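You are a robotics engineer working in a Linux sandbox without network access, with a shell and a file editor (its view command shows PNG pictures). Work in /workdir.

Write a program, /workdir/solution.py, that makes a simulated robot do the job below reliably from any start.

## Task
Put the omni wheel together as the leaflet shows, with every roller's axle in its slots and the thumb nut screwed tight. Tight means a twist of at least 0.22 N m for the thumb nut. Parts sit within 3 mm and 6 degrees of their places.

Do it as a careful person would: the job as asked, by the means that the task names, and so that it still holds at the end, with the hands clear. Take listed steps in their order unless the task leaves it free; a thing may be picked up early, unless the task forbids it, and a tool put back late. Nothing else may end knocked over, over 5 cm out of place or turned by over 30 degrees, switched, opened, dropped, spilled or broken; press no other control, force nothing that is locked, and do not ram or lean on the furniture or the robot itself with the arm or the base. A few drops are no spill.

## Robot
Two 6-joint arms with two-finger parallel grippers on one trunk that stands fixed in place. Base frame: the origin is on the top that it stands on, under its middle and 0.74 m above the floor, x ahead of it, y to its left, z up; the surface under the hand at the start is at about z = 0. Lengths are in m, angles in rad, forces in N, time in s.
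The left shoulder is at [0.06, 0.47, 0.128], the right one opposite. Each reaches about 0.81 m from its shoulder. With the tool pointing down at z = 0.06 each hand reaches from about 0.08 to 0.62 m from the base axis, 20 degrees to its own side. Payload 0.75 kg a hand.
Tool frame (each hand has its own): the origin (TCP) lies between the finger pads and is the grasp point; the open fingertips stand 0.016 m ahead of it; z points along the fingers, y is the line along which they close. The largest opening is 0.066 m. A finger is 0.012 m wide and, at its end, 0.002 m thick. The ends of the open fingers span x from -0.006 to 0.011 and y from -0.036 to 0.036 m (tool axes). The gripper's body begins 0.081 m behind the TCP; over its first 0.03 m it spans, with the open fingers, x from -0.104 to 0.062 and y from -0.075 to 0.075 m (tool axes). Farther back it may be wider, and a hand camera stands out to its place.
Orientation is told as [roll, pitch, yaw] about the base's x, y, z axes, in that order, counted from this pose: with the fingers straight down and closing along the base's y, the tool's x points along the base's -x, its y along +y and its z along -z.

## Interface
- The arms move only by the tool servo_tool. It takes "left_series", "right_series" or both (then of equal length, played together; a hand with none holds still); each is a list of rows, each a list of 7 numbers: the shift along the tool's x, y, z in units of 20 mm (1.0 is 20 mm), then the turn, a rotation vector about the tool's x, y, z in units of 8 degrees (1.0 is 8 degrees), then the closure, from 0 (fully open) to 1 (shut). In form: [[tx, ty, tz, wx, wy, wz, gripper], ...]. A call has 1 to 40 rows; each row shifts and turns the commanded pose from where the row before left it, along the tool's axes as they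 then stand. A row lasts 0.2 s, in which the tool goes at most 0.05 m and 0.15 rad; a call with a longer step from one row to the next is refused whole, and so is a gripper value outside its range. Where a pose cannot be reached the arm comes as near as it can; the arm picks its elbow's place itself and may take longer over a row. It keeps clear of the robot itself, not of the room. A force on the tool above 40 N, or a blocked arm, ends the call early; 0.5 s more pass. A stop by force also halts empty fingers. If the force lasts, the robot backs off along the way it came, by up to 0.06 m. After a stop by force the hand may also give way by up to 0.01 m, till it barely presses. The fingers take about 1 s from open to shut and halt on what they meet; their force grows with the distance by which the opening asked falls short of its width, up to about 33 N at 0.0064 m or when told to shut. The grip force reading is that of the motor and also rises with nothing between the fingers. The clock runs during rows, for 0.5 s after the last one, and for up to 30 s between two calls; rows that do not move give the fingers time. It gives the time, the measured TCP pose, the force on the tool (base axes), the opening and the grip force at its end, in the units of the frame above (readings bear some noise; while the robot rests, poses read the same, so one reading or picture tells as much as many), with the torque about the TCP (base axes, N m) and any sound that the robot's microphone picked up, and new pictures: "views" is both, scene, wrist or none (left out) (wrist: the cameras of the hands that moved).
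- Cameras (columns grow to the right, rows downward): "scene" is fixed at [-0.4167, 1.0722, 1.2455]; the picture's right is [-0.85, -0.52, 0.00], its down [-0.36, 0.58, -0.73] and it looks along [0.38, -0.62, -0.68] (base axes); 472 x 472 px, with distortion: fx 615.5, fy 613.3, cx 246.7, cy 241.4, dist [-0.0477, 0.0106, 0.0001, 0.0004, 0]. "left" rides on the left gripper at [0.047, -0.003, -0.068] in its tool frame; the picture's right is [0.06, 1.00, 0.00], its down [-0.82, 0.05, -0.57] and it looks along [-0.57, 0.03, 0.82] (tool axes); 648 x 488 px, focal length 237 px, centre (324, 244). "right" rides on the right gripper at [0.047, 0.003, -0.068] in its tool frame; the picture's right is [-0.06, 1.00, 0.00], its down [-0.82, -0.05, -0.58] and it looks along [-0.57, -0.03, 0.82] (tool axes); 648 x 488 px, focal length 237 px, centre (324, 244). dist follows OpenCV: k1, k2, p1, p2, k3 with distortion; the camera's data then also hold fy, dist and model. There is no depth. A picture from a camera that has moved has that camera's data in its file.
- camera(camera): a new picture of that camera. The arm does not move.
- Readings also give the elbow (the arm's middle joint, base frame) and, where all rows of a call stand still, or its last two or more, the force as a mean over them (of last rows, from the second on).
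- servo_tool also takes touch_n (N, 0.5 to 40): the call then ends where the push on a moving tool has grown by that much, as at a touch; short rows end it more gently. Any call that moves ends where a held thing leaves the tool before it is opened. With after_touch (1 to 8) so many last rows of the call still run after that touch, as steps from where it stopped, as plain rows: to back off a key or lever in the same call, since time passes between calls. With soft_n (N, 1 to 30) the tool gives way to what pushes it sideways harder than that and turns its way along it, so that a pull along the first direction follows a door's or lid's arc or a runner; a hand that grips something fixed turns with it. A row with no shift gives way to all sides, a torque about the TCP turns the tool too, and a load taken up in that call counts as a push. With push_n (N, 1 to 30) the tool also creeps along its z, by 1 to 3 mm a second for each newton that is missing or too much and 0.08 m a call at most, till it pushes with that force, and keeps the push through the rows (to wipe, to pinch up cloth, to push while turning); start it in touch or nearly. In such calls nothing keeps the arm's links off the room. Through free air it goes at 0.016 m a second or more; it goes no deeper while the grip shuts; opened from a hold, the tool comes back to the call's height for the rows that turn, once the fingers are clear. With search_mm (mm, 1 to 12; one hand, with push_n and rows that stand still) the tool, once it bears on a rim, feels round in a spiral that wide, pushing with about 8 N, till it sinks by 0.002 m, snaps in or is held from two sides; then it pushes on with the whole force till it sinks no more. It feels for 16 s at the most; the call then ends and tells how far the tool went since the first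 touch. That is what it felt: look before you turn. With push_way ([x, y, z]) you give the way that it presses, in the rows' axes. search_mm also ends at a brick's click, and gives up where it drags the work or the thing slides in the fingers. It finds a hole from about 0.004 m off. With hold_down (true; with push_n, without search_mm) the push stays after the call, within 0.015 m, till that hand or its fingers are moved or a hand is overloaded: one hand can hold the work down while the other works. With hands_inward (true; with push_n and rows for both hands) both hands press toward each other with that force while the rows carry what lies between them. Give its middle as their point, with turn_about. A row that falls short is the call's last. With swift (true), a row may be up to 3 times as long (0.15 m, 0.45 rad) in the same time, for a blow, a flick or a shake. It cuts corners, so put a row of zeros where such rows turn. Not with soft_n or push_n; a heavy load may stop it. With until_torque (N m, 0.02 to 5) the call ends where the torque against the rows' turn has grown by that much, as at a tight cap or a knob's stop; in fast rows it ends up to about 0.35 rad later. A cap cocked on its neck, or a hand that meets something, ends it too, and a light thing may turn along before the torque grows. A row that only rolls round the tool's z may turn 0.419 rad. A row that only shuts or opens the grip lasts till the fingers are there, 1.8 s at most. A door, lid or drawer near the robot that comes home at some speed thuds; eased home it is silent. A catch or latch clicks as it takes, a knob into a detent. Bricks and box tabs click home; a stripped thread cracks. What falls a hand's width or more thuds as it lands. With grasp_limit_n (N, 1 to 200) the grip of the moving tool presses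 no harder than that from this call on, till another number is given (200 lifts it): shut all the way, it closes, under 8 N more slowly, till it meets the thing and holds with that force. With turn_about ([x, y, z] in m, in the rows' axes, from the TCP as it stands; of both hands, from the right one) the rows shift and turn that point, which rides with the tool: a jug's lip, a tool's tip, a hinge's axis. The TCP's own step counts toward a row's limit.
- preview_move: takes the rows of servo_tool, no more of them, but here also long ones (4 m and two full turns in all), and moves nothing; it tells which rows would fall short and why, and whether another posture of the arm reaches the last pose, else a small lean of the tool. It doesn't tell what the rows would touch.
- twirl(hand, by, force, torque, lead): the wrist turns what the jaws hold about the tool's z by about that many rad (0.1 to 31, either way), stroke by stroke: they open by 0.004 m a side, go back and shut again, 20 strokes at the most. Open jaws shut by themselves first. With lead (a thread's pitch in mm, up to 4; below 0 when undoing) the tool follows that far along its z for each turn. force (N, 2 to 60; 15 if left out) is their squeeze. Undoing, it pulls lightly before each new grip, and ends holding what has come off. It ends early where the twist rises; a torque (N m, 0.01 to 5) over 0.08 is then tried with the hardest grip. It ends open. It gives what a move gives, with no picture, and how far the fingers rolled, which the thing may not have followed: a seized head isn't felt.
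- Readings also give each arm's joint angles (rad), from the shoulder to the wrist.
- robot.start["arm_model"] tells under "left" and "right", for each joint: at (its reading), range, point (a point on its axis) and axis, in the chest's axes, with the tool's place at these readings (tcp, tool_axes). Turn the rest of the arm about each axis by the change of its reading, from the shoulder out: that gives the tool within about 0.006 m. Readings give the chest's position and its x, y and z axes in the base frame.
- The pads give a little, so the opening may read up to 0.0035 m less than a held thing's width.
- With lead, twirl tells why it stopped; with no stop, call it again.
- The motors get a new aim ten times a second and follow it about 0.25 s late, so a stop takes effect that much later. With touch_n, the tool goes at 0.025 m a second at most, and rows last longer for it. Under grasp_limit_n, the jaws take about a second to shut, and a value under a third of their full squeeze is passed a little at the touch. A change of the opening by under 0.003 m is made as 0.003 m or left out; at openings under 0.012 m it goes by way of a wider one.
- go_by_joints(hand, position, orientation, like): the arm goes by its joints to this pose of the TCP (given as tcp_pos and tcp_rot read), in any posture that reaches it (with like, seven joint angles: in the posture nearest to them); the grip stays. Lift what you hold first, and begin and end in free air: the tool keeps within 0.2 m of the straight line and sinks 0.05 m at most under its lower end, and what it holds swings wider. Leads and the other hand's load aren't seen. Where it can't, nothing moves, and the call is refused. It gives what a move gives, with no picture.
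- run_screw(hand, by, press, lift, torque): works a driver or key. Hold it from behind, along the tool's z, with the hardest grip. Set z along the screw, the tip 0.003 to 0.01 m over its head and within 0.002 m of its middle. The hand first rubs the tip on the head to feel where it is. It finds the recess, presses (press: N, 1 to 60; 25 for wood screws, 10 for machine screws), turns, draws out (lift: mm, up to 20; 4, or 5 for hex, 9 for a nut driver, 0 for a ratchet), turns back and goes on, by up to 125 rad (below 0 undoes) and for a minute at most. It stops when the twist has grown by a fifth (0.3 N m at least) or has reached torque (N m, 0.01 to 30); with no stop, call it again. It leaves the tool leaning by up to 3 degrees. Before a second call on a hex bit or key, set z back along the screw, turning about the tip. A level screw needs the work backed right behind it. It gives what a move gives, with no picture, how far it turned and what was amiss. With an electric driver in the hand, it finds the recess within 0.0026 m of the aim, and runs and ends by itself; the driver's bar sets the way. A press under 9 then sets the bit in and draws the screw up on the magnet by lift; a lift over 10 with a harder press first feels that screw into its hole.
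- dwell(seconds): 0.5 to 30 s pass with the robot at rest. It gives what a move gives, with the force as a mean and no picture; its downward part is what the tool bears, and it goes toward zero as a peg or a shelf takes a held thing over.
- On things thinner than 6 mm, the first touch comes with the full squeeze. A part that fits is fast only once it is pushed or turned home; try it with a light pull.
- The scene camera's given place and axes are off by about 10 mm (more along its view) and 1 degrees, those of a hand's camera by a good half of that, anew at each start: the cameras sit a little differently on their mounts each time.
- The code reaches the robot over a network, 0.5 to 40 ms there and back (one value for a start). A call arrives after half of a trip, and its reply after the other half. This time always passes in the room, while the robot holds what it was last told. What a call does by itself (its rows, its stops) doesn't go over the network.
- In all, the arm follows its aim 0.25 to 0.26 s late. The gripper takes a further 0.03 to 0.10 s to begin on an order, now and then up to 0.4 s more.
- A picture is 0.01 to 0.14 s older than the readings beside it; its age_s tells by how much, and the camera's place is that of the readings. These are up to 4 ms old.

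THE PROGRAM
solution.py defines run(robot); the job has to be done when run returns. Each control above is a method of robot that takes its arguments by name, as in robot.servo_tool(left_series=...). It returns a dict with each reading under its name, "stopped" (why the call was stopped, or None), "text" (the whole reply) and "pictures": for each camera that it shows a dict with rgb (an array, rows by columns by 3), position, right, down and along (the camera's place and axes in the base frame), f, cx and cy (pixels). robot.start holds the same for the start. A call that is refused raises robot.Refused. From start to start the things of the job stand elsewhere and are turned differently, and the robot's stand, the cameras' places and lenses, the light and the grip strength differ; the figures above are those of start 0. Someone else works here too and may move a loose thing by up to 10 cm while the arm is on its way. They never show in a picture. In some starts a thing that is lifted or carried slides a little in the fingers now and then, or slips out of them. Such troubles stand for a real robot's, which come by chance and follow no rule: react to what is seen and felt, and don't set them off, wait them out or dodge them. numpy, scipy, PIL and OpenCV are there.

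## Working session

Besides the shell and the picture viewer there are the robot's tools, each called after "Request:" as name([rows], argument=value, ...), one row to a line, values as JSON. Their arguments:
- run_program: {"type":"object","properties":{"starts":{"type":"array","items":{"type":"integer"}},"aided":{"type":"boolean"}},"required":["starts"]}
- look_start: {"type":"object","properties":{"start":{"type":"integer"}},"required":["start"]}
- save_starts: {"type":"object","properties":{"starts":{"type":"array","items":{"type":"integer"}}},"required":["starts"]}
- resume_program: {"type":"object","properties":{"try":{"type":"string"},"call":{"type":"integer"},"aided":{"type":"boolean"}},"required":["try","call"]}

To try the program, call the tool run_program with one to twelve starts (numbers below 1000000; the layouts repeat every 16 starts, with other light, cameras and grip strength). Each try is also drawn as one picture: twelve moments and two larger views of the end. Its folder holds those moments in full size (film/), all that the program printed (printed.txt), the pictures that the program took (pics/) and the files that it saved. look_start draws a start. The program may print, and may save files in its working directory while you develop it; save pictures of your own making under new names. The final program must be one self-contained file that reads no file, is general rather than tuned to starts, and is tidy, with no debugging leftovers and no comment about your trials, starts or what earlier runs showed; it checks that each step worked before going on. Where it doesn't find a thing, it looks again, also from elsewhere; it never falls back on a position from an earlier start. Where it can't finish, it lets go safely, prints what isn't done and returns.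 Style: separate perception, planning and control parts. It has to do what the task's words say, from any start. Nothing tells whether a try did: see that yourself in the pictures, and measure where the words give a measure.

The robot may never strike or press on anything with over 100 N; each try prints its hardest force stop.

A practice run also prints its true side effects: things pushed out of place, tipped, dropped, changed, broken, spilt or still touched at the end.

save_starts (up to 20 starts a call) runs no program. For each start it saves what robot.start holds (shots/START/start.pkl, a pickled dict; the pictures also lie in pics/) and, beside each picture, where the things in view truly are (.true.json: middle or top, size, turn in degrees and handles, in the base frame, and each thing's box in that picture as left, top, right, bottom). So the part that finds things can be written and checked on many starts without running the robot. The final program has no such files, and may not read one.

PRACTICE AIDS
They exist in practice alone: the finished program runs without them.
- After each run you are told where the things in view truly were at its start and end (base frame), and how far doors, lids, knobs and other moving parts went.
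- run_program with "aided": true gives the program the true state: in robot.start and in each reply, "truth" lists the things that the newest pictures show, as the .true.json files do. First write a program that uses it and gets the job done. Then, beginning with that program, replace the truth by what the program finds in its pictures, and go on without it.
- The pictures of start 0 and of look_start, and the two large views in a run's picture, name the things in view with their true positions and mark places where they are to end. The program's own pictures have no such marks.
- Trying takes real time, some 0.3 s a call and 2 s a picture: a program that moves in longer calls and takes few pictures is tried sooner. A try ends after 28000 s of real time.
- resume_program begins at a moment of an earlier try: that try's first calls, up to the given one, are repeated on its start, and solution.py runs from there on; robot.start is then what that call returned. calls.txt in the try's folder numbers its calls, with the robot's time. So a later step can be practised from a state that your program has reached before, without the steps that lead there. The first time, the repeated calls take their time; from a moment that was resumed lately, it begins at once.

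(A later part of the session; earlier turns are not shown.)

```bash
cd /workdir; cat src/b_parts.py
```

```text
# ======================================================================================
# Models of the parts; each has its own axis as z, and a star has a pocket on its x axis
# ======================================================================================

STEP = 72 * DEG                    # from one pocket to the next
RIM, CORE = 64.0, 25.0
SPOKE_HALF, POCKET_HALF = 6.4, 18.6
SLOT_RADIUS, SLOT_HALF, SLOT_END, SLOT_DEPTH = 52.0, 2.83, 25.1, 5.4
BARREL, BARREL_END, BARREL_HALF = 14.0, 11.35, 17.9
AXLE, AXLE_HALF = 2.45, 24.5
HUB_TOP, POST_RADIUS, POST_TOP, STUD_TOP = 18.25, 7.95, 71.15, 84.1
BLUE_STEP, BLUE_TOP, BLUE_BOSS = 11.2, 29.55, 40.65
BLACK_TOP, BLACK_BOSS = 11.3, 23.4
BORE = 8.2
NUT_RADIUS, NUT_COLLAR, NUT_TOP = 17.0, 4.0, 14.0
LEAFLET_HALF, LEAFLET_DEPTH, LEAFLET_HEIGHT = 210.0, 193.0, 265.0
HOLDER_SEAT = 21.0                 # height of a roller's axis in its holder


def stroke(start, end, count):
    """Points and directions along a straight edge, short of its corners."""
    start, end = np.array(start, float), np.array(end, float)
    margin = min(0.25, 0.8 / np.linalg.norm(end - start))
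    share = margin + (1 - 2 * margin) * (np.arange(count) + 0.5) / count
    return np.c_[start + np.outer(share, end - start), np.tile(unit(end - start), (count, 1))]


def ring(radius, z, count, start=0.0, end=2 * np.pi):
    """Points and directions along a level arc."""
    a = start + (end - start) * (np.arange(count) + 0.5) / count
    return np.c_[radius * np.cos(a), radius * np.sin(a), np.full(count, z), -np.sin(a), np.cos(a), 0 * a]


def prism(outline, low, high):
    return np.array([[x, y, z] for x, y in outline for z in (low, high)], float)


def polygon(radius, corners):
    a = np.arange(corners) * 2 * np.pi / corners
    return radius * np.c_[np.cos(a), np.sin(a)]


class Shape:
    """A rigid part: sharp edges, round flanks (rows of z, radius, slope) and convex blocks."""

    def __init__(self, edges, blocks, flanks=()):
        self.edges = np.vstack(edges)
        self.flanks = np.vstack([np.empty((0, 3)), *flanks])
        faces = [np.unique(ConvexHull(block).equations.round(5), axis=0) for block in blocks]
        self.faces = np.vstack(faces)
        self.first_face = np.cumsum([0] + [len(f) for f in faces[:-1]])

    def contour(self, eye):
        """Edge points and directions, with the outlines of the round flanks as seen from the eye."""
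        z, radius, slope = self.flanks.T
        swing = np.arccos(np.clip((radius + slope * (eye[2] - z)) / max(np.hypot(*eye[:2]), 1e-6), -1, 1))
        rows = [self.edges]
        for a in (heading(eye) + swing, heading(eye) - swing):
            c, s = np.cos(a), np.sin(a)
            rows.append(np.c_[radius * c, radius * s, z, slope * c, slope * s, np.ones_like(z)])
        rows = np.vstack(rows)
        return rows[:, :3], rows[:, 3:]

    def hides(self, points, eye, grow):
        """Which points lie behind the part, grown by a margin, as seen from the eye."""
        here = points @ self.faces[:, :3].T + self.faces[:, 3] - grow
        there = self.faces[:, :3] @ eye + self.faces[:, 3] - grow
        with np.errstate(divide="ignore", invalid="ignore"):
            crossing = here / (here - there)
        enter = np.where(here > 0, np.where(there > 0, np.inf, crossing), 0.0)
        leave = np.where((here <= 0) & (there > 0), crossing, 1.0)
        return (np.maximum.reduceat(enter, self.first_face, 1)
                < np.minimum.reduceat(leave, self.first_face, 1)).any(1)


def flank(radius, low, high, count):
    return np.c_[np.linspace(low, high, count), np.full(count, radius), np.zeros(count)]


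def star(low, high, slotted, twist=0.0):
    """Edges and blocks of a five-spoked star."""
    along = np.array([np.cos(STEP / 2), np.sin(STEP / 2)])
    across = np.array([along[1], -along[0]]) * SPOKE_HALF
    root = along * np.sqrt(CORE ** 2 - SPOKE_HALF ** 2) + across
    neck = along * (POCKET_HALF - across[1]) / along[1] + across
    tip = np.array([np.sqrt(RIM ** 2 - POCKET_HALF ** 2), POCKET_HALF])
    half = [stroke([*tip, low], [*tip, high], 3)]
    for z in (low, high):
        half += [ring(CORE, z, 2, 0, heading(root)), stroke([*root, z], [*neck, z], 5),
                 ring(RIM, z, 7, heading(tip) + 0.01, STEP / 2)]
        if slotted and z == high:
            inner, outer = SLOT_RADIUS - SLOT_HALF, SLOT_RADIUS + SLOT_HALF
            path = [neck, (inner, POCKET_HALF), (inner, SLOT_END), (outer, SLOT_END), (outer, POCKET_HALF), tip]
            half += [stroke([*a, z], [*b, z], n) for a, b, n in zip(path, path[1:], (5, 2, 2, 2, 3))]
        else:
            half.append(stroke([*neck, z], [*tip, z], 8))
    half = np.vstack(half)
    sector = np.vstack([half, half * [1, -1, 1, 1, -1, 1]])
    side = np.array([neck, tip, ring(RIM, 0, 1, heading(tip), STEP / 2)[0, :2], along * RIM])
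    head = np.vstack([side, 2 * np.outer(side @ along, along) - side])
    stem = [across, -across, neck, neck - 2 * across]
    edges, blocks = [], [prism(polygon(CORE, 15), low, high)]
    for k in range(5):
        spin = turn(2, twist + k * STEP)
        edges.append(np.c_[carry(spin, sector[:, :3]), carry(spin, sector[:, 3:])])
        blocks += [carry(spin, prism(outline, low, high)) for outline in (head, stem)]
    return edges, blocks


def hub_shape():
    edges, blocks = star(0, HUB_TOP, True)
    edges += [ring(POST_RADIUS, HUB_TOP, 14), ring(5.46, POST_TOP, 10), ring(3.0, STUD_TOP, 8)]
    blocks += [prism(polygon(POST_RADIUS, 12), HUB_TOP, 67.8), prism(polygon(3.9, 8), 67.8, 82.5)]
    return Shape(edges, blocks, [flank(POST_RADIUS, HUB_TOP + 3, 65, 14), flank(3.9, 73, 81, 4)])


def bossed(edges, blocks, radius, low, high):
    edges = edges + [ring(radius, low, 24), ring(radius, high, 28), ring(BORE, high, 16)]
    return Shape(edges, blocks + [prism(polygon(radius, 18), low, high)], [flank(radius, low + 2, high - 2, 3)])


def blue_shape():
    lower, upper = star(0, BLUE_STEP, False, STEP / 2), star(BLUE_STEP, BLUE_TOP, True)
    return bossed(lower[0] + upper[0], lower[1] + upper[1], 15.0, BLUE_TOP, BLUE_BOSS)


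def roller_shape():
    bulge = (BARREL - BARREL_END) / BARREL_HALF ** 2
    z = np.linspace(-1, 1, 20) * (BARREL_HALF - 1.5)
    flanks = [np.c_[z, BARREL - bulge * z ** 2, -2 * bulge * z]]
    edges = []
    for end in (-1, 1):
        edges += [ring(BARREL_END, end * BARREL_HALF, 36), ring(AXLE, end * AXLE_HALF, 8)]
        flanks.append(flank(AXLE, end * (BARREL_HALF + 1.5), end * (AXLE_HALF - 1), 3))
    barrel = np.vstack([prism(polygon(BARREL - bulge * h ** 2, 14), -h, h) for h in (BARREL_HALF, 10.0, 3.0)])
    return Shape(edges, [barrel, prism(polygon(AXLE, 6), -AXLE_HALF, AXLE_HALF)], flanks)


def nut_shape():
    corners = polygon(NUT_RADIUS, 12)
    edges = [stroke([*corners[k - 1], z], [*corners[k], z], 4) for k in range(12) for z in (NUT_COLLAR, NUT_TOP)]
    edges += [stroke([*c, NUT_COLLAR], [*c, NUT_TOP], 3) for c in corners] + [ring(4.2, NUT_TOP, 14)]
    return Shape(edges, [prism(corners, NUT_COLLAR, NUT_TOP)])


def leaflet_shape():
    """The leaflet stands like a tent; its origin is the middle of its front foot and x points behind it."""
    left, right = ([(0, y, 0), (LEAFLET_DEPTH / 2, y, LEAFLET_HEIGHT), (LEAFLET_DEPTH, y, 0)]
                   for y in (LEAFLET_HALF, -LEAFLET_HALF))
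    edges = [stroke(left[0], right[0], 60), stroke(*left[:2], 30), stroke(*right[:2], 30)]
    return Shape(edges, [np.array(left + right)])


SHAPES = {"leaflet": leaflet_shape(), "hub": hub_shape(), "blue": blue_shape(),
          "black": bossed(*star(0, BLACK_TOP, False), 21.0, BLACK_TOP, BLACK_BOSS),
          "roller": roller_shape(), "nut": nut_shape()}

# One finger in the tool's axes, with y counted outward from the inner face of its tip.
FINGER_TIP = 16.0
FINGER_EDGES = np.vstack([stroke((-2.5, 0, 16), (-24.3, 6.05, -45), 30), stroke((7.6, 0, 16), (-2.5, 0, 16), 6),
                          stroke((7.6, 1.43, 16), (15.7, 19.8, -25), 30)])
FINGER_BLOCKS = (
    np.array([[-2.5, 0, 16], [7.6, 0, 16], [7.6, 1.4, 16], [-2.5, 1.4, 16],
              [-17.2, 4.1, -25], [15.7, 4.1, -25], [15.7, 19.8, -25], [-17.2, 19.8, -25]]),
    np.array([[-17.2, 4.1, -25], [15.7, 4.1, -25], [15.7, 19.8, -25], [-17.2, 19.8, -25],
              [24, 28, -36], [24, 5, -36], [26, 36, -55], [-32, 36, -66], [-32, 8, -66], [26, 8, -55]]))


def on_both_fingers(points, opening):
    moved = np.asarray(points, float) + [0, opening / 2, 0]
    return moved, moved * [1, -1, 1]
```

```bash
cd /workdir; cat src/c_perception.py
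```

```text
# ======================================================================================
# Perception: one picture at a time
# ======================================================================================

WORK_AREA = (-80.0, 660.0, -600.0, 600.0)       # x from, x to, y from, y to
MAP_CELL = 3.0


def sample(image, pixels):
    """Interpolated values of an image at pixel positions of any shape."""
    flat = pixels.reshape(-1, 2).astype(np.float32)
    grid = np.resize(flat, (-(-len(flat) // 1024), 1024, 2))
    values = cv2.remap(image, grid, None, cv2.INTER_LINEAR, borderMode=cv2.BORDER_CONSTANT)
    return values.reshape(-1, *image.shape[2:])[:len(flat)].reshape(pixels.shape[:-1] + image.shape[2:])


@dataclass
class Fit:
    pose: np.ndarray            # of the part in the camera's axes
    certainty: np.ndarray       # inverse covariance of its twist
    support: float              # share of its visible edge points that lie on an edge of the picture
    count: int                  # how many do


class View:
    """A picture of a hand's camera, with the arm's state when it was taken."""

    def __init__(self, picture, joints, opening, eye):
        self.rgb, self.focal = picture["rgb"], picture["f"]
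        self.centre = np.array([picture["cx"], picture["cy"]]) - 0.5
        self.joints, self.opening, self.eye = joints, opening, eye

    @property
    def pose(self):
        return self.eye.pose(self.joints)

    def project(self, points):
        return points[..., :2] / np.maximum(points[..., 2:], 3.0) * self.focal + self.centre

    def pixels_of(self, points):
        """Where points of the base frame show."""
        return self.project(carry(inverse(self.pose), points))

    def point_at(self, pixel, height):
        """Where a pixel's ray meets a level plane."""
        pose = self.pose
        ray = pose[:3, :3] @ np.r_[(pixel - self.centre) / self.focal, 1]
        return pose[:3, 3] + ray * (height - pose[2, 3]) / min(ray[2], -1e-3)

    @cached_property
    def clear(self):
        """1 where the fingers do not block the sight."""
        mask = np.ones(self.rgb.shape[:2], np.uint8)
        for block in FINGER_BLOCKS:
            for finger in on_both_fingers(block, self.opening):
                corners = self.project(carry(inverse(self.eye.mount), finger))
                cv2.fillConvexPoly(mask, cv2.convexHull(np.round(corners).astype(np.int32)), 0)
        return cv2.erode(mask, np.ones((7, 7)), borderValue=0).astype(np.float32)

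    @cached_property
    def image(self):
        """The picture, smoothed a little and brought to a common brightness."""
        level = np.percentile(self.rgb[:190:4, ::4, 1], 60)
        return cv2.GaussianBlur(self.rgb.astype(np.float32), (0, 0), 0.6) * np.float32(130 / max(level, 30))

    @cached_property
    def tint(self):
        """Logarithms of red over green and of blue over green."""
        logs = np.log(cv2.GaussianBlur(self.rgb.astype(np.float32), (0, 0), 1.0) + 4)
        return logs[..., ::2] - logs[..., 1:2]

    def coloured(self, name):
        """1 where the picture has the table's colour, or one that differs from it as a part's does."""
        red, blue = np.moveaxis(self.tint - self.eye.table_tint, -1, 0)
        if name == "table":
            mask = np.hypot(red, blue) < 0.19
        elif name == "orange":
            mask = (red > 0.95) & (red + 0.25 * blue > 0.85)
        else:
            mask = (blue > 0.45) & (blue - red > 0.5)
        return mask.astype(np.float32)

    @cached_property
    def grain(self):
        """Edge direction of every pixel, as a vector of twice its angle; weak edges are short."""
        gx, gy = (cv2.Sobel(self.image, -1, *order) / 8 for order in ((1, 0), (0, 1)))
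        xx, yy, xy = (gx * gx).sum(2), (gy * gy).sum(2), (gx * gy).sum(2)
        return cv2.GaussianBlur(np.dstack([xx - yy, 2 * xy]) / (xx + yy + 80)[..., None], (0, 0), 1.3)

    def normals(self, pose, points, directions):
        """Pixels of edge points, the edges' normals there, and the pixels that a millimetre of edge takes."""
        pixels = self.project(carry(pose, points))
        along = self.project(carry(pose, points + directions)) - pixels
        return pixels, unit(along)[..., ::-1] * [-1, 1], np.linalg.norm(along, axis=-1)

    def visible(self, shape, pose, cover=(), held=False):
        """Which of a part's contour points show. The cover lists other shapes with their poses."""
        eye = inverse(pose)[:3, 3]
        points, directions = shape.contour(eye)
        pixels, _, length = self.normals(pose, points, directions)
        seen = (pixels > 4).all(1) & (pixels < np.array(self.rgb.shape[1::-1]) - 5).all(1)
        seen &= length * carry(pose, points)[:, 2] / self.focal > 0.2
        if not held:
            seen &= sample(self.clear, pixels) > 0.5
        for other, where, grow in [(shape, pose, -0.3)] + [(*item, 1.0) for item in cover]:
            if seen.any():
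                local = inverse(where)
                seen[seen] = ~other.hides(carry(local @ pose, points[seen]), local[:3, 3], grow)
        return seen

    def nearest_edges(self, pixels, normals, reach):
        """Offset along each normal to the likeliest edge, and that edge's strength."""
        offsets = np.arange(-1, 1.001, 1 / (2 * np.ceil(2.2 * reach + 1))) * np.ceil(2.2 * reach + 1)
        line = pixels[:, None] + normals[:, None] * offsets[:, None]
        beside = normals[:, None, ::-1] * [-1, 1]
        profile = sum(sample(self.image, line + k * beside) for k in (-1, 0, 1)) / 3
        slope = np.linalg.norm(profile[:, 2:] - profile[:, :-2], axis=2)
        before, here, after = slope[:, :-2], slope[:, 1:-1], slope[:, 2:]
        peak = (here > before) & (here >= after)
        place = offsets[2:-2] + peak * 0.25 * (before - after) / np.minimum(before - 2 * here + after, -1e-6)
        best = np.arange(len(pixels)), (here * peak * np.exp(-0.5 * (place / reach) ** 2)).argmax(1)
        return place[best], (here * peak)[best]

    def fit(self, shape, start, spread, cover=(), held=False, reaches=(3, 2, 1.3, 1, 1), expected=None):
        """Moves a part's pose until its edges lie on the picture's. The spread bounds it around the expected."""
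        pose, expected = start, start if expected is None else expected
        prior = np.diag(1 / np.asarray(spread, float) ** 2)
        for stage, reach in enumerate(reaches):
            if stage % 2 == 0:
                seen = self.visible(shape, pose, cover, held)
            if seen.sum() < 12:
                return Fit(pose, np.zeros((6, 6)), 0.0, 0)
            points, directions = (part[seen] for part in shape.contour(inverse(pose)[:3, 3]))
            pixels, normals, _ = self.normals(pose, points, directions)
            offsets, strength = self.nearest_edges(pixels, normals, reach)
            targets = pixels + normals * offsets[:, None]
            trust = (strength > 5) * strength ** 2 / (strength ** 2 + 15 ** 2)
            for _ in range(3):
                placed = carry(pose, points)
                miss = ((targets - self.project(placed)) * normals).sum(1)
                depth = np.maximum(placed[:, 2:], 3.0)
                pull = np.c_[normals, -(normals * placed[:, :2] / depth).sum(1)] * self.focal / depth @ pose[:3, :3]
                rows = np.c_[np.cross(points, pull), pull]
                weight = trust / (1 + (miss / (0.5 * reach)) ** 2) / 0.7 ** 2
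                certainty = rows.T @ (rows * weight[:, None])
                pose = pose @ twisted(np.linalg.solve(
                    certainty + prior, rows.T @ (weight * miss) + prior @ twist_between(pose, expected)))
        agree = (strength > 5) & (np.abs(miss) < 0.6)
        return Fit(pose, certainty, float(agree.mean()), int(agree.sum()))

    def search(self, shape, poses, shifts, cover=(), held=False):
        """The pose whose edges agree best with the picture, of the given ones moved by each of the shifts."""
        best, best_score = poses[0], -np.inf
        for pose in poses:
            seen = np.flatnonzero(self.visible(shape, pose, cover, held))
            if len(seen) < 12:
                continue
            points, directions = (part[seen[::1 + len(seen) // 130]] for part in shape.contour(inverse(pose)[:3, 3]))
            nx, ny = self.normals(pose, points, directions)[1].T
            grain = sample(self.grain, self.project(carry(pose, points) + shifts[:, None]))
            score = (grain * np.c_[nx * nx - ny * ny, 2 * nx * ny]).sum((1, 2)) / (len(points) + 15)
            if score.max() > best_score:
                best, best_score = shift(*shifts[score.argmax()]) @ pose, score.max()
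        return best

    def shifts_around(self, pose, sideways, deep):
        """A grid of shifts across and along the line of sight to a pose, in steps of about two pixels."""
        sight, distance = unit(pose[:3, 3]), np.linalg.norm(pose[:3, 3])
        right = unit(np.cross([0, 1, 0], sight))
        step = max(2.2 * pose[2, 3] / self.focal, sideways / 9)
        across = np.arange(-np.ceil(sideways / step), np.ceil(sideways / step) + 1) * step
        along = np.linspace(-deep, deep, 1 + 2 * int(deep / (0.03 * distance) + 0.5)) * (deep > 0.015 * distance)
        return np.array(list(product(across, across, along))) @ np.array([right, np.cross(sight, right), sight])

    def from_above(self, mask, height):
        """A mask of the picture as a map of the work area on a level plane; rows are y, columns x."""
        x0, x1, y0, y1 = WORK_AREA
        plane = np.array([[MAP_CELL, 0, x0], [0, MAP_CELL, y0], [0, 0, height], [0, 0, 1]])
        lens = np.array([[self.focal, 0, self.centre[0]], [0, self.focal, self.centre[1]], [0, 0, 1]])
        mapping = lens @ (inverse(self.pose) @ plane)[:3]
        size = int((x1 - x0) / MAP_CELL), int((y1 - y0) / MAP_CELL)
        depth = mapping[2, 0] * np.arange(size[0]) + mapping[2, 1] * np.arange(size[1])[:, None] + mapping[2, 2]
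        flags = cv2.INTER_LINEAR | cv2.WARP_INVERSE_MAP
        return cv2.warpPerspective(mask, mapping, size, flags=flags) * (depth > 20).astype(np.float32)

    def outline_mask(self, points):
        """1 within the outline of these points of the base frame."""
        mask = np.zeros(self.rgb.shape[:2], np.float32)
        corners = np.clip(self.pixels_of(points), -2e4, 2e4)
        return cv2.fillConvexPoly(mask, cv2.convexHull(np.round(corners).astype(np.int32)), 1.0)


def find_mount(views):
    """The camera's true pose on its hand, from the open fingers in several pictures."""
    first, told = views[0], views[0].eye.mount
    mean = np.mean([view.rgb for view in views], 0)
    blend = View({"rgb": mean, "f": first.focal, "cx": first.centre[0] + 0.5, "cy": first.centre[1] + 0.5},
                 first.joints, first.opening, first.eye)
    points = np.vstack(on_both_fingers(FINGER_EDGES[:, :3], first.opening))
    directions = np.vstack(on_both_fingers(FINGER_EDGES[:, 3:], 0))
    outward = np.r_[np.ones(36), -np.ones(30), -np.ones(36), np.ones(30)][:, None]
    normals = blend.normals(inverse(told), points, directions)[1] * outward
    grey = np.sqrt(cv2.GaussianBlur(mean.mean(2).astype(np.float32), (0, 0), 0.8) * 255)
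    slope = np.dstack([cv2.Sobel(grey, -1, 1, 0), cv2.Sobel(grey, -1, 0, 1)]) / 8
    slope = cv2.GaussianBlur(slope / (np.linalg.norm(slope, axis=2, keepdims=True) + 6), (0, 0), 2.5)
    across = np.arange(-15, 15.1, 1.25)
    shifts = np.array(list(product(across, across, np.arange(-27, 27.1, 1.8))))
    pixels = blend.project(carry(inverse(told), points[::3]).astype(np.float32) + shifts[:, None].astype(np.float32))
    start = shift(*shifts[(sample(slope, pixels) * normals[::3]).sum((1, 2)).argmax()]) @ inverse(told)
    fingers = Shape([np.c_[points, directions]], [prism(polygon(1, 3), 0, 1)])
    found = blend.fit(fingers, start, [0.02] * 3 + [10] * 3, held=True, reaches=(5, 4, 3, 2, 1.5, 1, 1))
    return inverse(found.pose) if found.support > 0.5 else told


def find_table_tint(views):
    """The commonest tint on the middle of the table."""
    grid = np.array(list(product(np.arange(100, 400, 6.0), np.arange(-350, 350, 6.0), [0])))
    tints = np.vstack([sample(view.tint, pixels)[sample(view.clear, pixels) > 0.5]
                       for view in views for pixels in [view.pixels_of(grid)]])
    middle = np.median(tints, 0)
    for _ in range(3):
        middle = np.median(tints[np.linalg.norm(tints - middle, axis=1) < 0.2], 0)
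    return middle


def match_pattern(wanted, known, patterns, least=0.55):
    """Places on a map where a pattern of +1 (wanted) and -1 (not wanted) fits: (score, x, y, pattern)."""
    signed = (2 * wanted - 1) * known
    scores = []
    for pattern in patterns:
        weight = pattern / np.where(pattern > 0, 2 * (pattern > 0).sum(), 2 * (pattern < 0).sum())
        weight = weight.astype(np.float32)
        seen = cv2.filter2D(known, -1, np.abs(weight), borderType=cv2.BORDER_CONSTANT)
        scores.append(cv2.filter2D(signed, -1, weight, borderType=cv2.BORDER_CONSTANT) / np.maximum(seen, 0.8))
    best = np.max(scores, 0)
    peaks = np.argwhere((best > least) & (best == cv2.dilate(best, np.ones((15, 15)))))
    return sorted(((float(best[r, c]), WORK_AREA[0] + c * MAP_CELL, WORK_AREA[2] + r * MAP_CELL,
                    int(np.argmax([s[r, c] for s in scores]))) for r, c in peaks), reverse=True)


def polar_grid(radius):
    steps = np.arange(-np.ceil(radius / MAP_CELL), np.ceil(radius / MAP_CELL) + 1) * MAP_CELL
    x, y = np.meshgrid(steps, steps)
    return np.hypot(x, y), np.arctan2(y, x)


def star_pattern(yaw):
    radius, angle = polar_grid(84)
    from_pocket = np.abs(wrap(angle - yaw, STEP))
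    in_pocket = (radius * np.sin(from_pocket) < POCKET_HALF - 6) & (radius > CORE + 10)
    on_head = (radius * np.sin(from_pocket) > POCKET_HALF + 1) & (radius < RIM - 2)
    return (on_head | ((radius < CORE - 2) & (radius > 9))) * 1.0 - (in_pocket & (radius < 76)) - (
        (radius > 76) & (radius < 80))


def disc_pattern(inner, outer, clear_from, clear_to):
    radius = polar_grid(clear_to)[0]
    return ((radius >= inner) & (radius < outer)) * 1.0 - ((radius > clear_from) & (radius < clear_to))


def propose(view, name, base, ignore):
    """Likely poses of a star or of the nut that stands at the given height, best first."""
    if name == "blue":
        wanted, height, patterns = view.coloured("blue"), 20, [disc_pattern(10, 60, 74, 84)]
    elif name == "nut":
        wanted = 1 - np.maximum(view.coloured("table"), view.coloured("orange"))
        height, patterns = 9, [disc_pattern(5, 15, 25, 33)]
    else:
        wanted = 1 - np.max([view.coloured(colour) for colour in ("table", "orange", "blue")], 0)
        height, patterns = 10, [star_pattern(k * STEP / 6) for k in range(6)]
    known = view.from_above(view.clear * (1 - ignore), base + height)
    peaks = match_pattern(view.from_above(wanted, base + height), known, patterns, 0.45)
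    return [shift(x, y, base) @ turn(2, k * STEP / 6) for _, x, y, k in peaks]


def orange_spots(view, ignore):
    """Middles of orange spots that are about as large as a roller and wholly in sight."""
    mask = cv2.morphologyEx((view.coloured("orange") * (1 - ignore)).astype(np.uint8), cv2.MORPH_OPEN, np.ones((3, 3)))
    count, _, stats, middles = cv2.connectedComponentsWithStats(mask)
    camera, spots = view.pose, []
    for k in range(1, count):
        point = view.point_at(middles[k], HOLDER_SEAT)
        sight = camera[:3, :3].T @ (point - camera[:3, 3])
        area = stats[k, cv2.CC_STAT_AREA] * sight[2] ** 3 / np.linalg.norm(sight) / view.focal ** 2
        inside = WORK_AREA[0] < point[0] < WORK_AREA[1] and WORK_AREA[2] < point[1] < WORK_AREA[3]
        if inside and 400 < area < 1500 and sample(view.clear, middles[k]) > 0.5:
            spots.append(middles[k])
    return spots


def find_leaflet(views):
    """The leaflet's pose: the table must end along its foot and go on beside it."""
    lean = LEAFLET_DEPTH / 2 / LEAFLET_HEIGHT
    across = np.linspace(-1, 1, 12) * (LEAFLET_HALF - 12)
    board = [(lean * z, y, z) for y in across for z in (8, 30, 90)]
    table = [(x, y, 0) for y in across for x in (-12, -28)]
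    table += [(x, side * (LEAFLET_HALF + gap), 0) for side in (-1, 1) for gap in (10, 28) for x in (-5, 0, 5)]
    points, sign = np.array(board + table), np.r_[-np.ones(len(board)) * 0.7, np.ones(len(table))]
    maps = [(2 * view.coloured("table") - 1) * view.clear for view in views]
    best, size = np.array([480.0, 0.0, 0.0]), np.array([160.0, 240.0, 36 * DEG])
    for _ in range(4):
        trials = best + size * np.array(list(product(*(np.linspace(-1, 1, n) for n in (17, 13, 13)))))
        poses = turn(2, trials[:, 2])
        poses[:, :2, 3] = trials[:, :2]
        placed = carry(poses, points)
        score = sum(sample(signed, view.pixels_of(placed)) @ sign for view, signed in zip(views, maps))
        best, size = trials[score.argmax()], size / 2.5
    return shift(*best[:2]) @ turn(2, best[2])
```

```bash
cd /workdir; cat src/d_world.py src/f_control.py
```

```text
# ======================================================================================
# Perception: what all the pictures add up to
# ======================================================================================

STARS = ("hub", "blue", "black")
FLAT = np.array([0.06, 0.06, 0.1, 10.0, 10.0, 10.0])        # spread of a star's fit around a rough guess


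class Eye:
    """A hand's camera, and the errors between the joint angles read and the hand's true pose."""

    SPREAD = np.r_[np.array([1.2, 1.2, 1.2, 2.5, 2.5, 2.5]) * DEG,      # joint offsets
                   np.array([0.05, 0.1, 0.4]) * DEG,                    # give of three joints for each N m
                   np.array([0.25, 0.25, 0.25]) * DEG, 1.5, 0.7, 1.5]   # seat of the fingers on the wrist

    def __init__(self, arm, picture):
        self.shoulder = arm.shoulder
        axes = Rotation.from_matrix(np.c_[picture["right"], picture["down"], picture["along"]]).as_matrix()
        self.mount = inverse(tool_pose(arm.shoulder, arm.joints)) @ pose_of(axes, 1000 * picture["position"])
        self.errors = np.zeros(len(self.SPREAD))
        self.table_tint = np.zeros(2, np.float32)

    def offsets(self, joints, errors):
        return errors[:6] + gravity_load(joints) * np.array([0, errors[6], errors[7], 0, errors[8], 0])

    def tool(self, joints, errors=None):
        """The fingers' true pose at these readings."""
        errors = self.errors if errors is None else errors
        return tool_pose(self.shoulder, joints + self.offsets(joints, errors)) @ twisted(errors[9:])

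    def pose(self, joints, errors=None):
        return self.tool(joints, errors) @ self.mount

    def joints(self, tool):
        """The readings at which the fingers truly have this pose."""
        true = joints_for(self.shoulder, tool @ inverse(twisted(self.errors[9:])))
        return true - self.offsets(true - self.errors[:6], self.errors)


class Calibration:
    """A Kalman filter over both arms' errors and the places of the stars, which stand level."""

    FLOOR = np.array([0.06 * DEG] * 3 + [0.2] * 3) ** 2
    UNKNOWN = np.array([60.0, 60.0, 0.5]) ** 2

    def __init__(self, eyes):
        self.eyes, self.size = eyes, len(Eye.SPREAD)
        self.places = np.zeros((len(STARS), 3))
        self.covariance = np.diag(np.r_[np.tile(Eye.SPREAD ** 2, len(eyes)), np.tile(self.UNKNOWN, len(STARS))])

    def place_rows(self, name):
        return len(self.eyes) * self.size + 3 * STARS.index(name) + np.arange(3)

    def loosen(self, name, variance):
        rows = self.place_rows(name)
        self.covariance[rows, rows] += variance

    def restart(self, name, pose):
        self.places[STARS.index(name)] = *pose[:2, 3], heading(pose[:, 0])
        self.loosen(name, self.UNKNOWN)

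    def pose(self, name, base):
        x, y, yaw = self.places[STARS.index(name)]
        return shift(x, y, base) @ turn(2, yaw)

    def update(self, view, name, base, found):
        """Takes in a star's fit. Returns False, changing nothing, if it disagrees with what is known."""
        used = np.r_[self.eyes.index(view.eye) * self.size + np.arange(self.size), self.place_rows(name)]
        before = np.r_[np.concatenate([eye.errors for eye in self.eyes]), self.places.ravel()]

        def miss(values):
            star = shift(*values[-3:-1], base) @ turn(2, values[-1])
            return twist_between(found.pose, inverse(view.eye.pose(view.joints, values[:-3])) @ star)

        noise = np.linalg.inv(found.certainty + np.diag(1 / (10 * FLAT) ** 2)) + np.diag(self.FLOOR)
        state = before
        for _ in range(2):
            here = miss(state[used])
            rows = np.zeros((6, len(before)))
            rows[:, used] = np.array([miss(state[used] + 1e-5 * step) - here for step in np.eye(len(used))]).T / 1e-5
            surprise = rows @ (state - before) - here
            inverse_spread = np.linalg.inv(rows @ self.covariance @ rows.T + noise)
            gain = self.covariance @ rows.T @ inverse_spread
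            state = before + gain @ surprise
        if surprise @ inverse_spread @ surprise > 30:
            return False
        self.covariance = self.covariance - gain @ rows @ self.covariance
        self.covariance = (self.covariance + self.covariance.T) / 2
        for k, eye in enumerate(self.eyes):
            eye.errors = state[k * self.size:(k + 1) * self.size]
        self.places = state[len(self.eyes) * self.size:].reshape(-1, 3)
        return True


# ======================================================================================
# Control
# ======================================================================================

FULL_OPENING = 66.0
MIRROR = {"left": np.array([-1, 1, 1, -1, 1, -1]), "right": np.ones(6)}


def tool_jacobian(shoulder, joints):
    """Twist of the tool for each joint's turn (6 x 6)."""
    nudged = tool_pose(shoulder, joints + 1e-5 * np.eye(6))
    return twist_between(tool_pose(shoulder, joints), nudged).T / 1e-5


def joint_sag(joints):
    """How far the command must lie from a joint to bear its load."""
    return (gravity_load(joints) * [0, -2.7, -3.3, -10, -3, 0] + [0, 0, 7.1, 0, 0, 0]) / 1000


def joint_drag(joints):
    """How far the command must lead a moving joint to overcome its friction."""
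    return (np.abs(gravity_load(joints)) * [0, 1.8, 1.3, 3, 0, 0] + [2.0, 6.0, 1.3, 1.9, 3.0, 3.0]) / 1000


class Arm:
    """One arm with its gripper, driven in terms of the joint angles that it reads."""

    CREEP = np.array([0.25, 0.10, 0.45, 0.15, 0.35, 0.15])      # share of an error made good in a pause
    CREEP_LEAD = np.array([0.6, 0.8, 0.65, 0.8, 0.8, 0.8])      # share of the drag used for it

    def __init__(self, robot, side):
        self.robot, self.side = robot, side
        start = robot.start
        self.shoulder = 1000 * (np.array(start["arm_model"][side]["point"][1]) + start["chest position"])
        self.closure = 0.0
        self.payload = 0.0
        self.read(start)
        self.aim = None
        self.goal = self.joints

    def read(self, reply):
        """Takes the joint angles that agree best with both the joint and the tool readings."""
        side = self.side
        joints = np.delete(reply[side + "_joint angles"], 2) * MIRROR[side]
        axes = Rotation.from_euler("xyz", reply[side + "_tcp_rot"]).as_matrix()
        told = pose_of(axes, 1000 * np.array(reply[side + "_tcp_pos"])) @ TOOL_DOWN
        weight = 1 / np.array([8e-4] * 3 + [0.13] * 3)
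        rows = tool_jacobian(self.shoulder, joints) * weight[:, None]
        miss = twist_between(tool_pose(self.shoulder, joints), told) * weight
        self.joints = joints + np.linalg.solve(rows.T @ rows + np.eye(6) / 5e-4 ** 2, rows.T @ miss)
        self.opening = 1000 * reply[side + "_gripper_width"]
        self.reply = reply

    def sag(self, joints):
        return joint_sag(joints) * (1 + self.payload * np.array([0, 0.7, 2.0, 0, 0, 0]))

    def anchor(self):
        """Gives the servo an absolute command for where the arm stands, so that its aim is known."""
        self.goal = self.joints
        self.aim = self.joints + self.sag(self.joints)
        tool = tool_pose(self.shoulder, self.aim)
        angles = Rotation.from_matrix((tool @ TOOL_DOWN)[:3, :3]).as_euler("xyz")
        try:
            self.read(self.robot.go_by_joints(hand=self.side, position=(tool[:3, 3] / 1000).tolist(),
                                              orientation=angles.tolist()))
        except self.robot.Refused:
            self.aim = self.joints

    def rows(self, aims):
        tools = tool_pose(self.shoulder, np.vstack([self.aim, aims]))
        steps = twist_between(tools[:-1], tools[1:])
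        return np.c_[steps[:, 3:] / 20, steps[:, :3] / (8 * DEG), np.full(len(steps), self.closure)].tolist()

    def play(self, aims, **options):
        """Commands these joint angles, one a row. Returns why the robot stopped, or None."""
        for first in range(0, len(aims), 40):
            part = aims[first:first + 40]
            self.read(self.robot.servo_tool(**{self.side + "_series": self.rows(part)}, **options))
            self.aim = part[-1]
            text = self.reply["text"]
            stop = self.reply["stopped"] or (text if "out of reach" in text or "short" in text else None)
            if stop:
                self.anchor()
                return stop
        return None

    def follow(self, path, speed=150.0, **options):
        """Eases along a path of joint angles that starts at the present ones, leading the friction."""
        if self.aim is None:
            self.anchor()
        tools = tool_pose(self.shoulder, path)
        steps = twist_between(tools[:-1], tools[1:])
        rows = np.maximum(np.linalg.norm(steps[:, 3:], axis=1) / (0.2 * speed),
                          np.linalg.norm(steps[:, :3], axis=1) / 0.085) + 1e-9
        clock = np.r_[0, np.cumsum(rows)]
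        count = int(np.ceil(clock[-1] * 1.15)) + 4
        pace = np.minimum(np.minimum(np.arange(count), np.arange(count)[::-1]) + 1, max(4, count // 8))
        times = np.r_[0, np.cumsum(pace) / pace.sum()] * clock[-1]
        way = np.stack([np.interp(times, clock, joint) for joint in path.T], 1)
        lead = np.clip(np.diff(way, axis=0) / (np.diff(times) / clock[-1])[:, None] / 0.003, -1, 1)
        aims = way[1:] + self.sag(way[1:]) + joint_drag(way[1:]) * lead
        self.goal = path[-1]
        rest = aims[-1] - 0.6 * joint_drag(self.goal) * lead[-1]
        return self.play(np.vstack([aims, aims[-1], aims[-1], rest]), **options)

    def settle(self, goal, gauge, tries=10):
        """Works the joints toward a goal until each row of the gauge, applied to the tool's twist, is within 1."""
        self.goal = goal
        rows = gauge @ tool_jacobian(self.shoulder, goal)
        drag, sag = joint_drag(goal), self.sag(goal)
        for _ in range(tries):
            miss = rows @ (goal - self.joints)
            if np.abs(miss).max() < 1:
                break
            reluctance = np.diag(0.02 / (self.CREEP * drag) ** 2)
            step = np.linalg.solve(rows.T @ rows + reluctance, rows.T @ miss)
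            if np.abs(miss - rows @ step).max() > 1.5:
                step = goal - self.joints
            lead = np.clip(step * (1 / self.CREEP - 1), -self.CREEP_LEAD * drag, self.CREEP_LEAD * drag)
            pause = 22 if np.abs(miss).max() < 6 else 8
            if self.play(np.tile(self.joints + step + sag + lead, (pause, 1))):
                return False
        self.relax()
        return bool(np.abs(rows @ (goal - self.joints)).max() < 1.3)

    def relax(self):
        """Commands the arm so that no joint is urged either way."""
        self.play((self.joints + self.sag(self.joints))[None])

    def grip(self, opening, **options):
        self.closure = float(np.clip(1 - opening / FULL_OPENING, 0, 1))
        self.play(np.tile(self.aim, (4, 1)), **options)

    def picture(self):
        if self.aim is None:
            self.anchor()
        self.play(np.tile(self.joints + self.sag(self.joints), (2, 1)), views="wrist")
        return self.reply["pictures"][self.side]
```

```bash
cd /workdir; cat tools/dev.py tools/replay.py tools/t_detect.py tools/probe_survey.py tools/mont.py
```

```text
import pickle, time
class Recorder:
    def __init__(s, robot):
        s._r = robot; s.start = robot.start; s.Refused = robot.Refused; s.log = [('start', {}, s._slim(robot.start), 0)]; s.t0=time.time()
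    def _slim(s, r):
        r = dict(r); r['pictures'] = {k: {a: b for a, b in v.items() if a != 'rgb'} for k, v in r.get('pictures', {}).items()}; return r
    def __getattr__(s, name):
        f = getattr(s._r, name)
        def call(**kw):
            r = f(**kw); s.log.append((name, {k: (v if 'series' not in k else len(v)) for k, v in kw.items()}, s._slim(r), time.time()-s.t0)); return r
        return call
    def save(s): pickle.dump(s.log, open('log.pkl', 'wb'))
import pickle, numpy as np, glob
from PIL import Image
def picfile(run,i,L,k):
    n=sum(k in l[2]['pictures'] for l in L[:i]); return sorted(glob.glob(f'{run}/pics/*_{k}.png'),key=lambda f:int(f.split('/')[-1].split('_')[0]))[n]
def full(run, i, L):
    r = dict(L[i][2]); r['pictures'] = {k: dict(v, rgb=np.array(Image.open(picfile(run,i,L,k)).convert('RGB'))) for k, v in r['pictures'].items()}; return r
class Replay:
    class Refused(Exception): pass
    def __init__(s, run):
        s.run=run; s.L = pickle.load(open(run+'/log.pkl','rb')); s.i = 0; s.start = full(run,0,s.L)
    def __getattr__(s, name):
        def call(**kw):
            s.i += 1; assert s.L[s.i][0]==name, (s.i,name,s.L[s.i][0]); return full(s.run,s.i,s.L)
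        return call
import sys,time,types; sys.path[:0]=['/workdir/tools']
for f in 'a_geometry b_parts c_perception d_world f_control'.split(): exec(compile(open(f'/workdir/src/{f}.py').read(),f,'exec'))
from replay import *; from mont import mont
np.set_printoptions(precision=2,suppress=True,linewidth=200)
def load(run):
    R=Replay(run); arms={s:Arm(R,s) for s in SIDES}; eyes={s:Eye(arms[s],R.start['pictures'][s]) for s in SIDES}; V={s:[] for s in SIDES}; truth={}
    for i,l in enumerate(R.L):
        for t in l[2].get('truth',[]): truth[(t['name'],tuple(t['centre']))]=t
        if i and l[2]['pictures']:
            r=full(run,i,R.L)
            for s,p in r['pictures'].items(): arms[s].read(r); V[s].append(View(p,arms[s].joints,arms[s].opening,eyes[s]))
    return eyes,V,list(truth.values())
if __name__=='__main__':
  out=[]
  for run in sorted(glob.glob('/workdir/runs/009*')+glob.glob('/workdir/runs/010*')):
    eyes,V,truth=load(run); t=time.time(); print(run[-8:],end=' ')
    for s in SIDES:
        m=find_mount(V[s]); print(twist_between(eyes[s].mount,m)[3:].round(1),end=' '); eyes[s].mount=m; eyes[s].table_tint=find_table_tint(V[s]); print(eyes[s].table_tint,end=' ')
    t1=time.time(); A=V['left']+V['right']; lf=find_leaflet(A); print('t %.1f %.1f'%(t1-t,time.time()-t1),'leaflet',lf[:2,3].round(0),round(heading(lf[:,0])/DEG,1),[(round(t['centre'][0]*1000-96.5),t['centre'][1]*1000,t['yaw']+90) for t in truth if 'leaf' in t['name']])
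    for v in (A[1],A[4]):
        c=np.dstack([v.coloured('orange'),v.coloured('table')*.5,v.coloured('blue')])*255+ (1-v.clear[...,None])*80+v.rgb*.3; out.append(np.clip(c,0,255).astype(np.uint8)[:400])
  mont(out[:12],'/workdir/view/a.png',3,scale=.6)
def run(robot):
    robot=Recorder(robot)
    try:
        for side,sg in zip(SIDES,(1,-1)):
            a=Arm(robot,side); q0=a.joints
            for x,y,z,pitch in ((330,200,320,-18),(280,200,310,4),(130,250,300,12)):
                T=shift(x,sg*y,z)@turn(1,pitch*DEG)@TOOL_DOWN
                q=joints_for(a.shoulder,T)
                if joint_slack(q)<0: print('no',q); continue
                s=a.follow(np.linspace(a.joints,q,12)); print(s,np.round(twist_between(T,tool_pose(a.shoulder,a.joints))[3:],1),end=' ')
                a.picture()
            for k,p in enumerate(((200,sg*300,200),(200,sg*300,180),(200,sg*300,200),(230,sg*400,220))):
                T=shift(*p)@TOOL_DOWN; q=joints_for(a.shoulder,T); a.follow(np.linspace(a.joints,q,12),speed=60 if k in (1,2) else 150)
                e=np.round(twist_between(T,tool_pose(a.shoulder,a.joints))[3:],1); t=a.reply['time_s']
                ok=a.settle(q,np.diag(1/np.array([.3*DEG]*3+([.2,.7,.5] if k%2 else [.7,.2,.5]))))
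                print('\n',e,ok,round(a.reply['time_s']-t),np.round(twist_between(T,tool_pose(a.shoulder,a.joints))[3:],2),end=' ')
        print('\nreal',robot.log[-1][3],len(robot.log))
    finally: robot.save()
import sys
from PIL import Image, ImageDraw
def mont(files, out, cols=2, rot=False, scale=1.0, crop=None, label=True):
    ims=[]
    for f in files:
        im = Image.open(f).convert('RGB') if isinstance(f,str) else Image.fromarray(f)
        if crop: im=im.crop(crop)
        if rot: im=im.rotate(180)
        if scale!=1: im=im.resize((int(im.width*scale),int(im.height*scale)),Image.LANCZOS)
        if label and isinstance(f,str): ImageDraw.Draw(im).text((3,3),f.split('/')[-1],fill=(255,255,0))
        ims.append(im)
    w=max(i.width for i in ims); h=max(i.height for i in ims)
    M=Image.new('RGB',(w*cols,h*((len(ims)+cols-1)//cols)))
    for i,im in enumerate(ims): M.paste(im,(w*(i%cols),h*(i//cols)))
    M.save(out)
```

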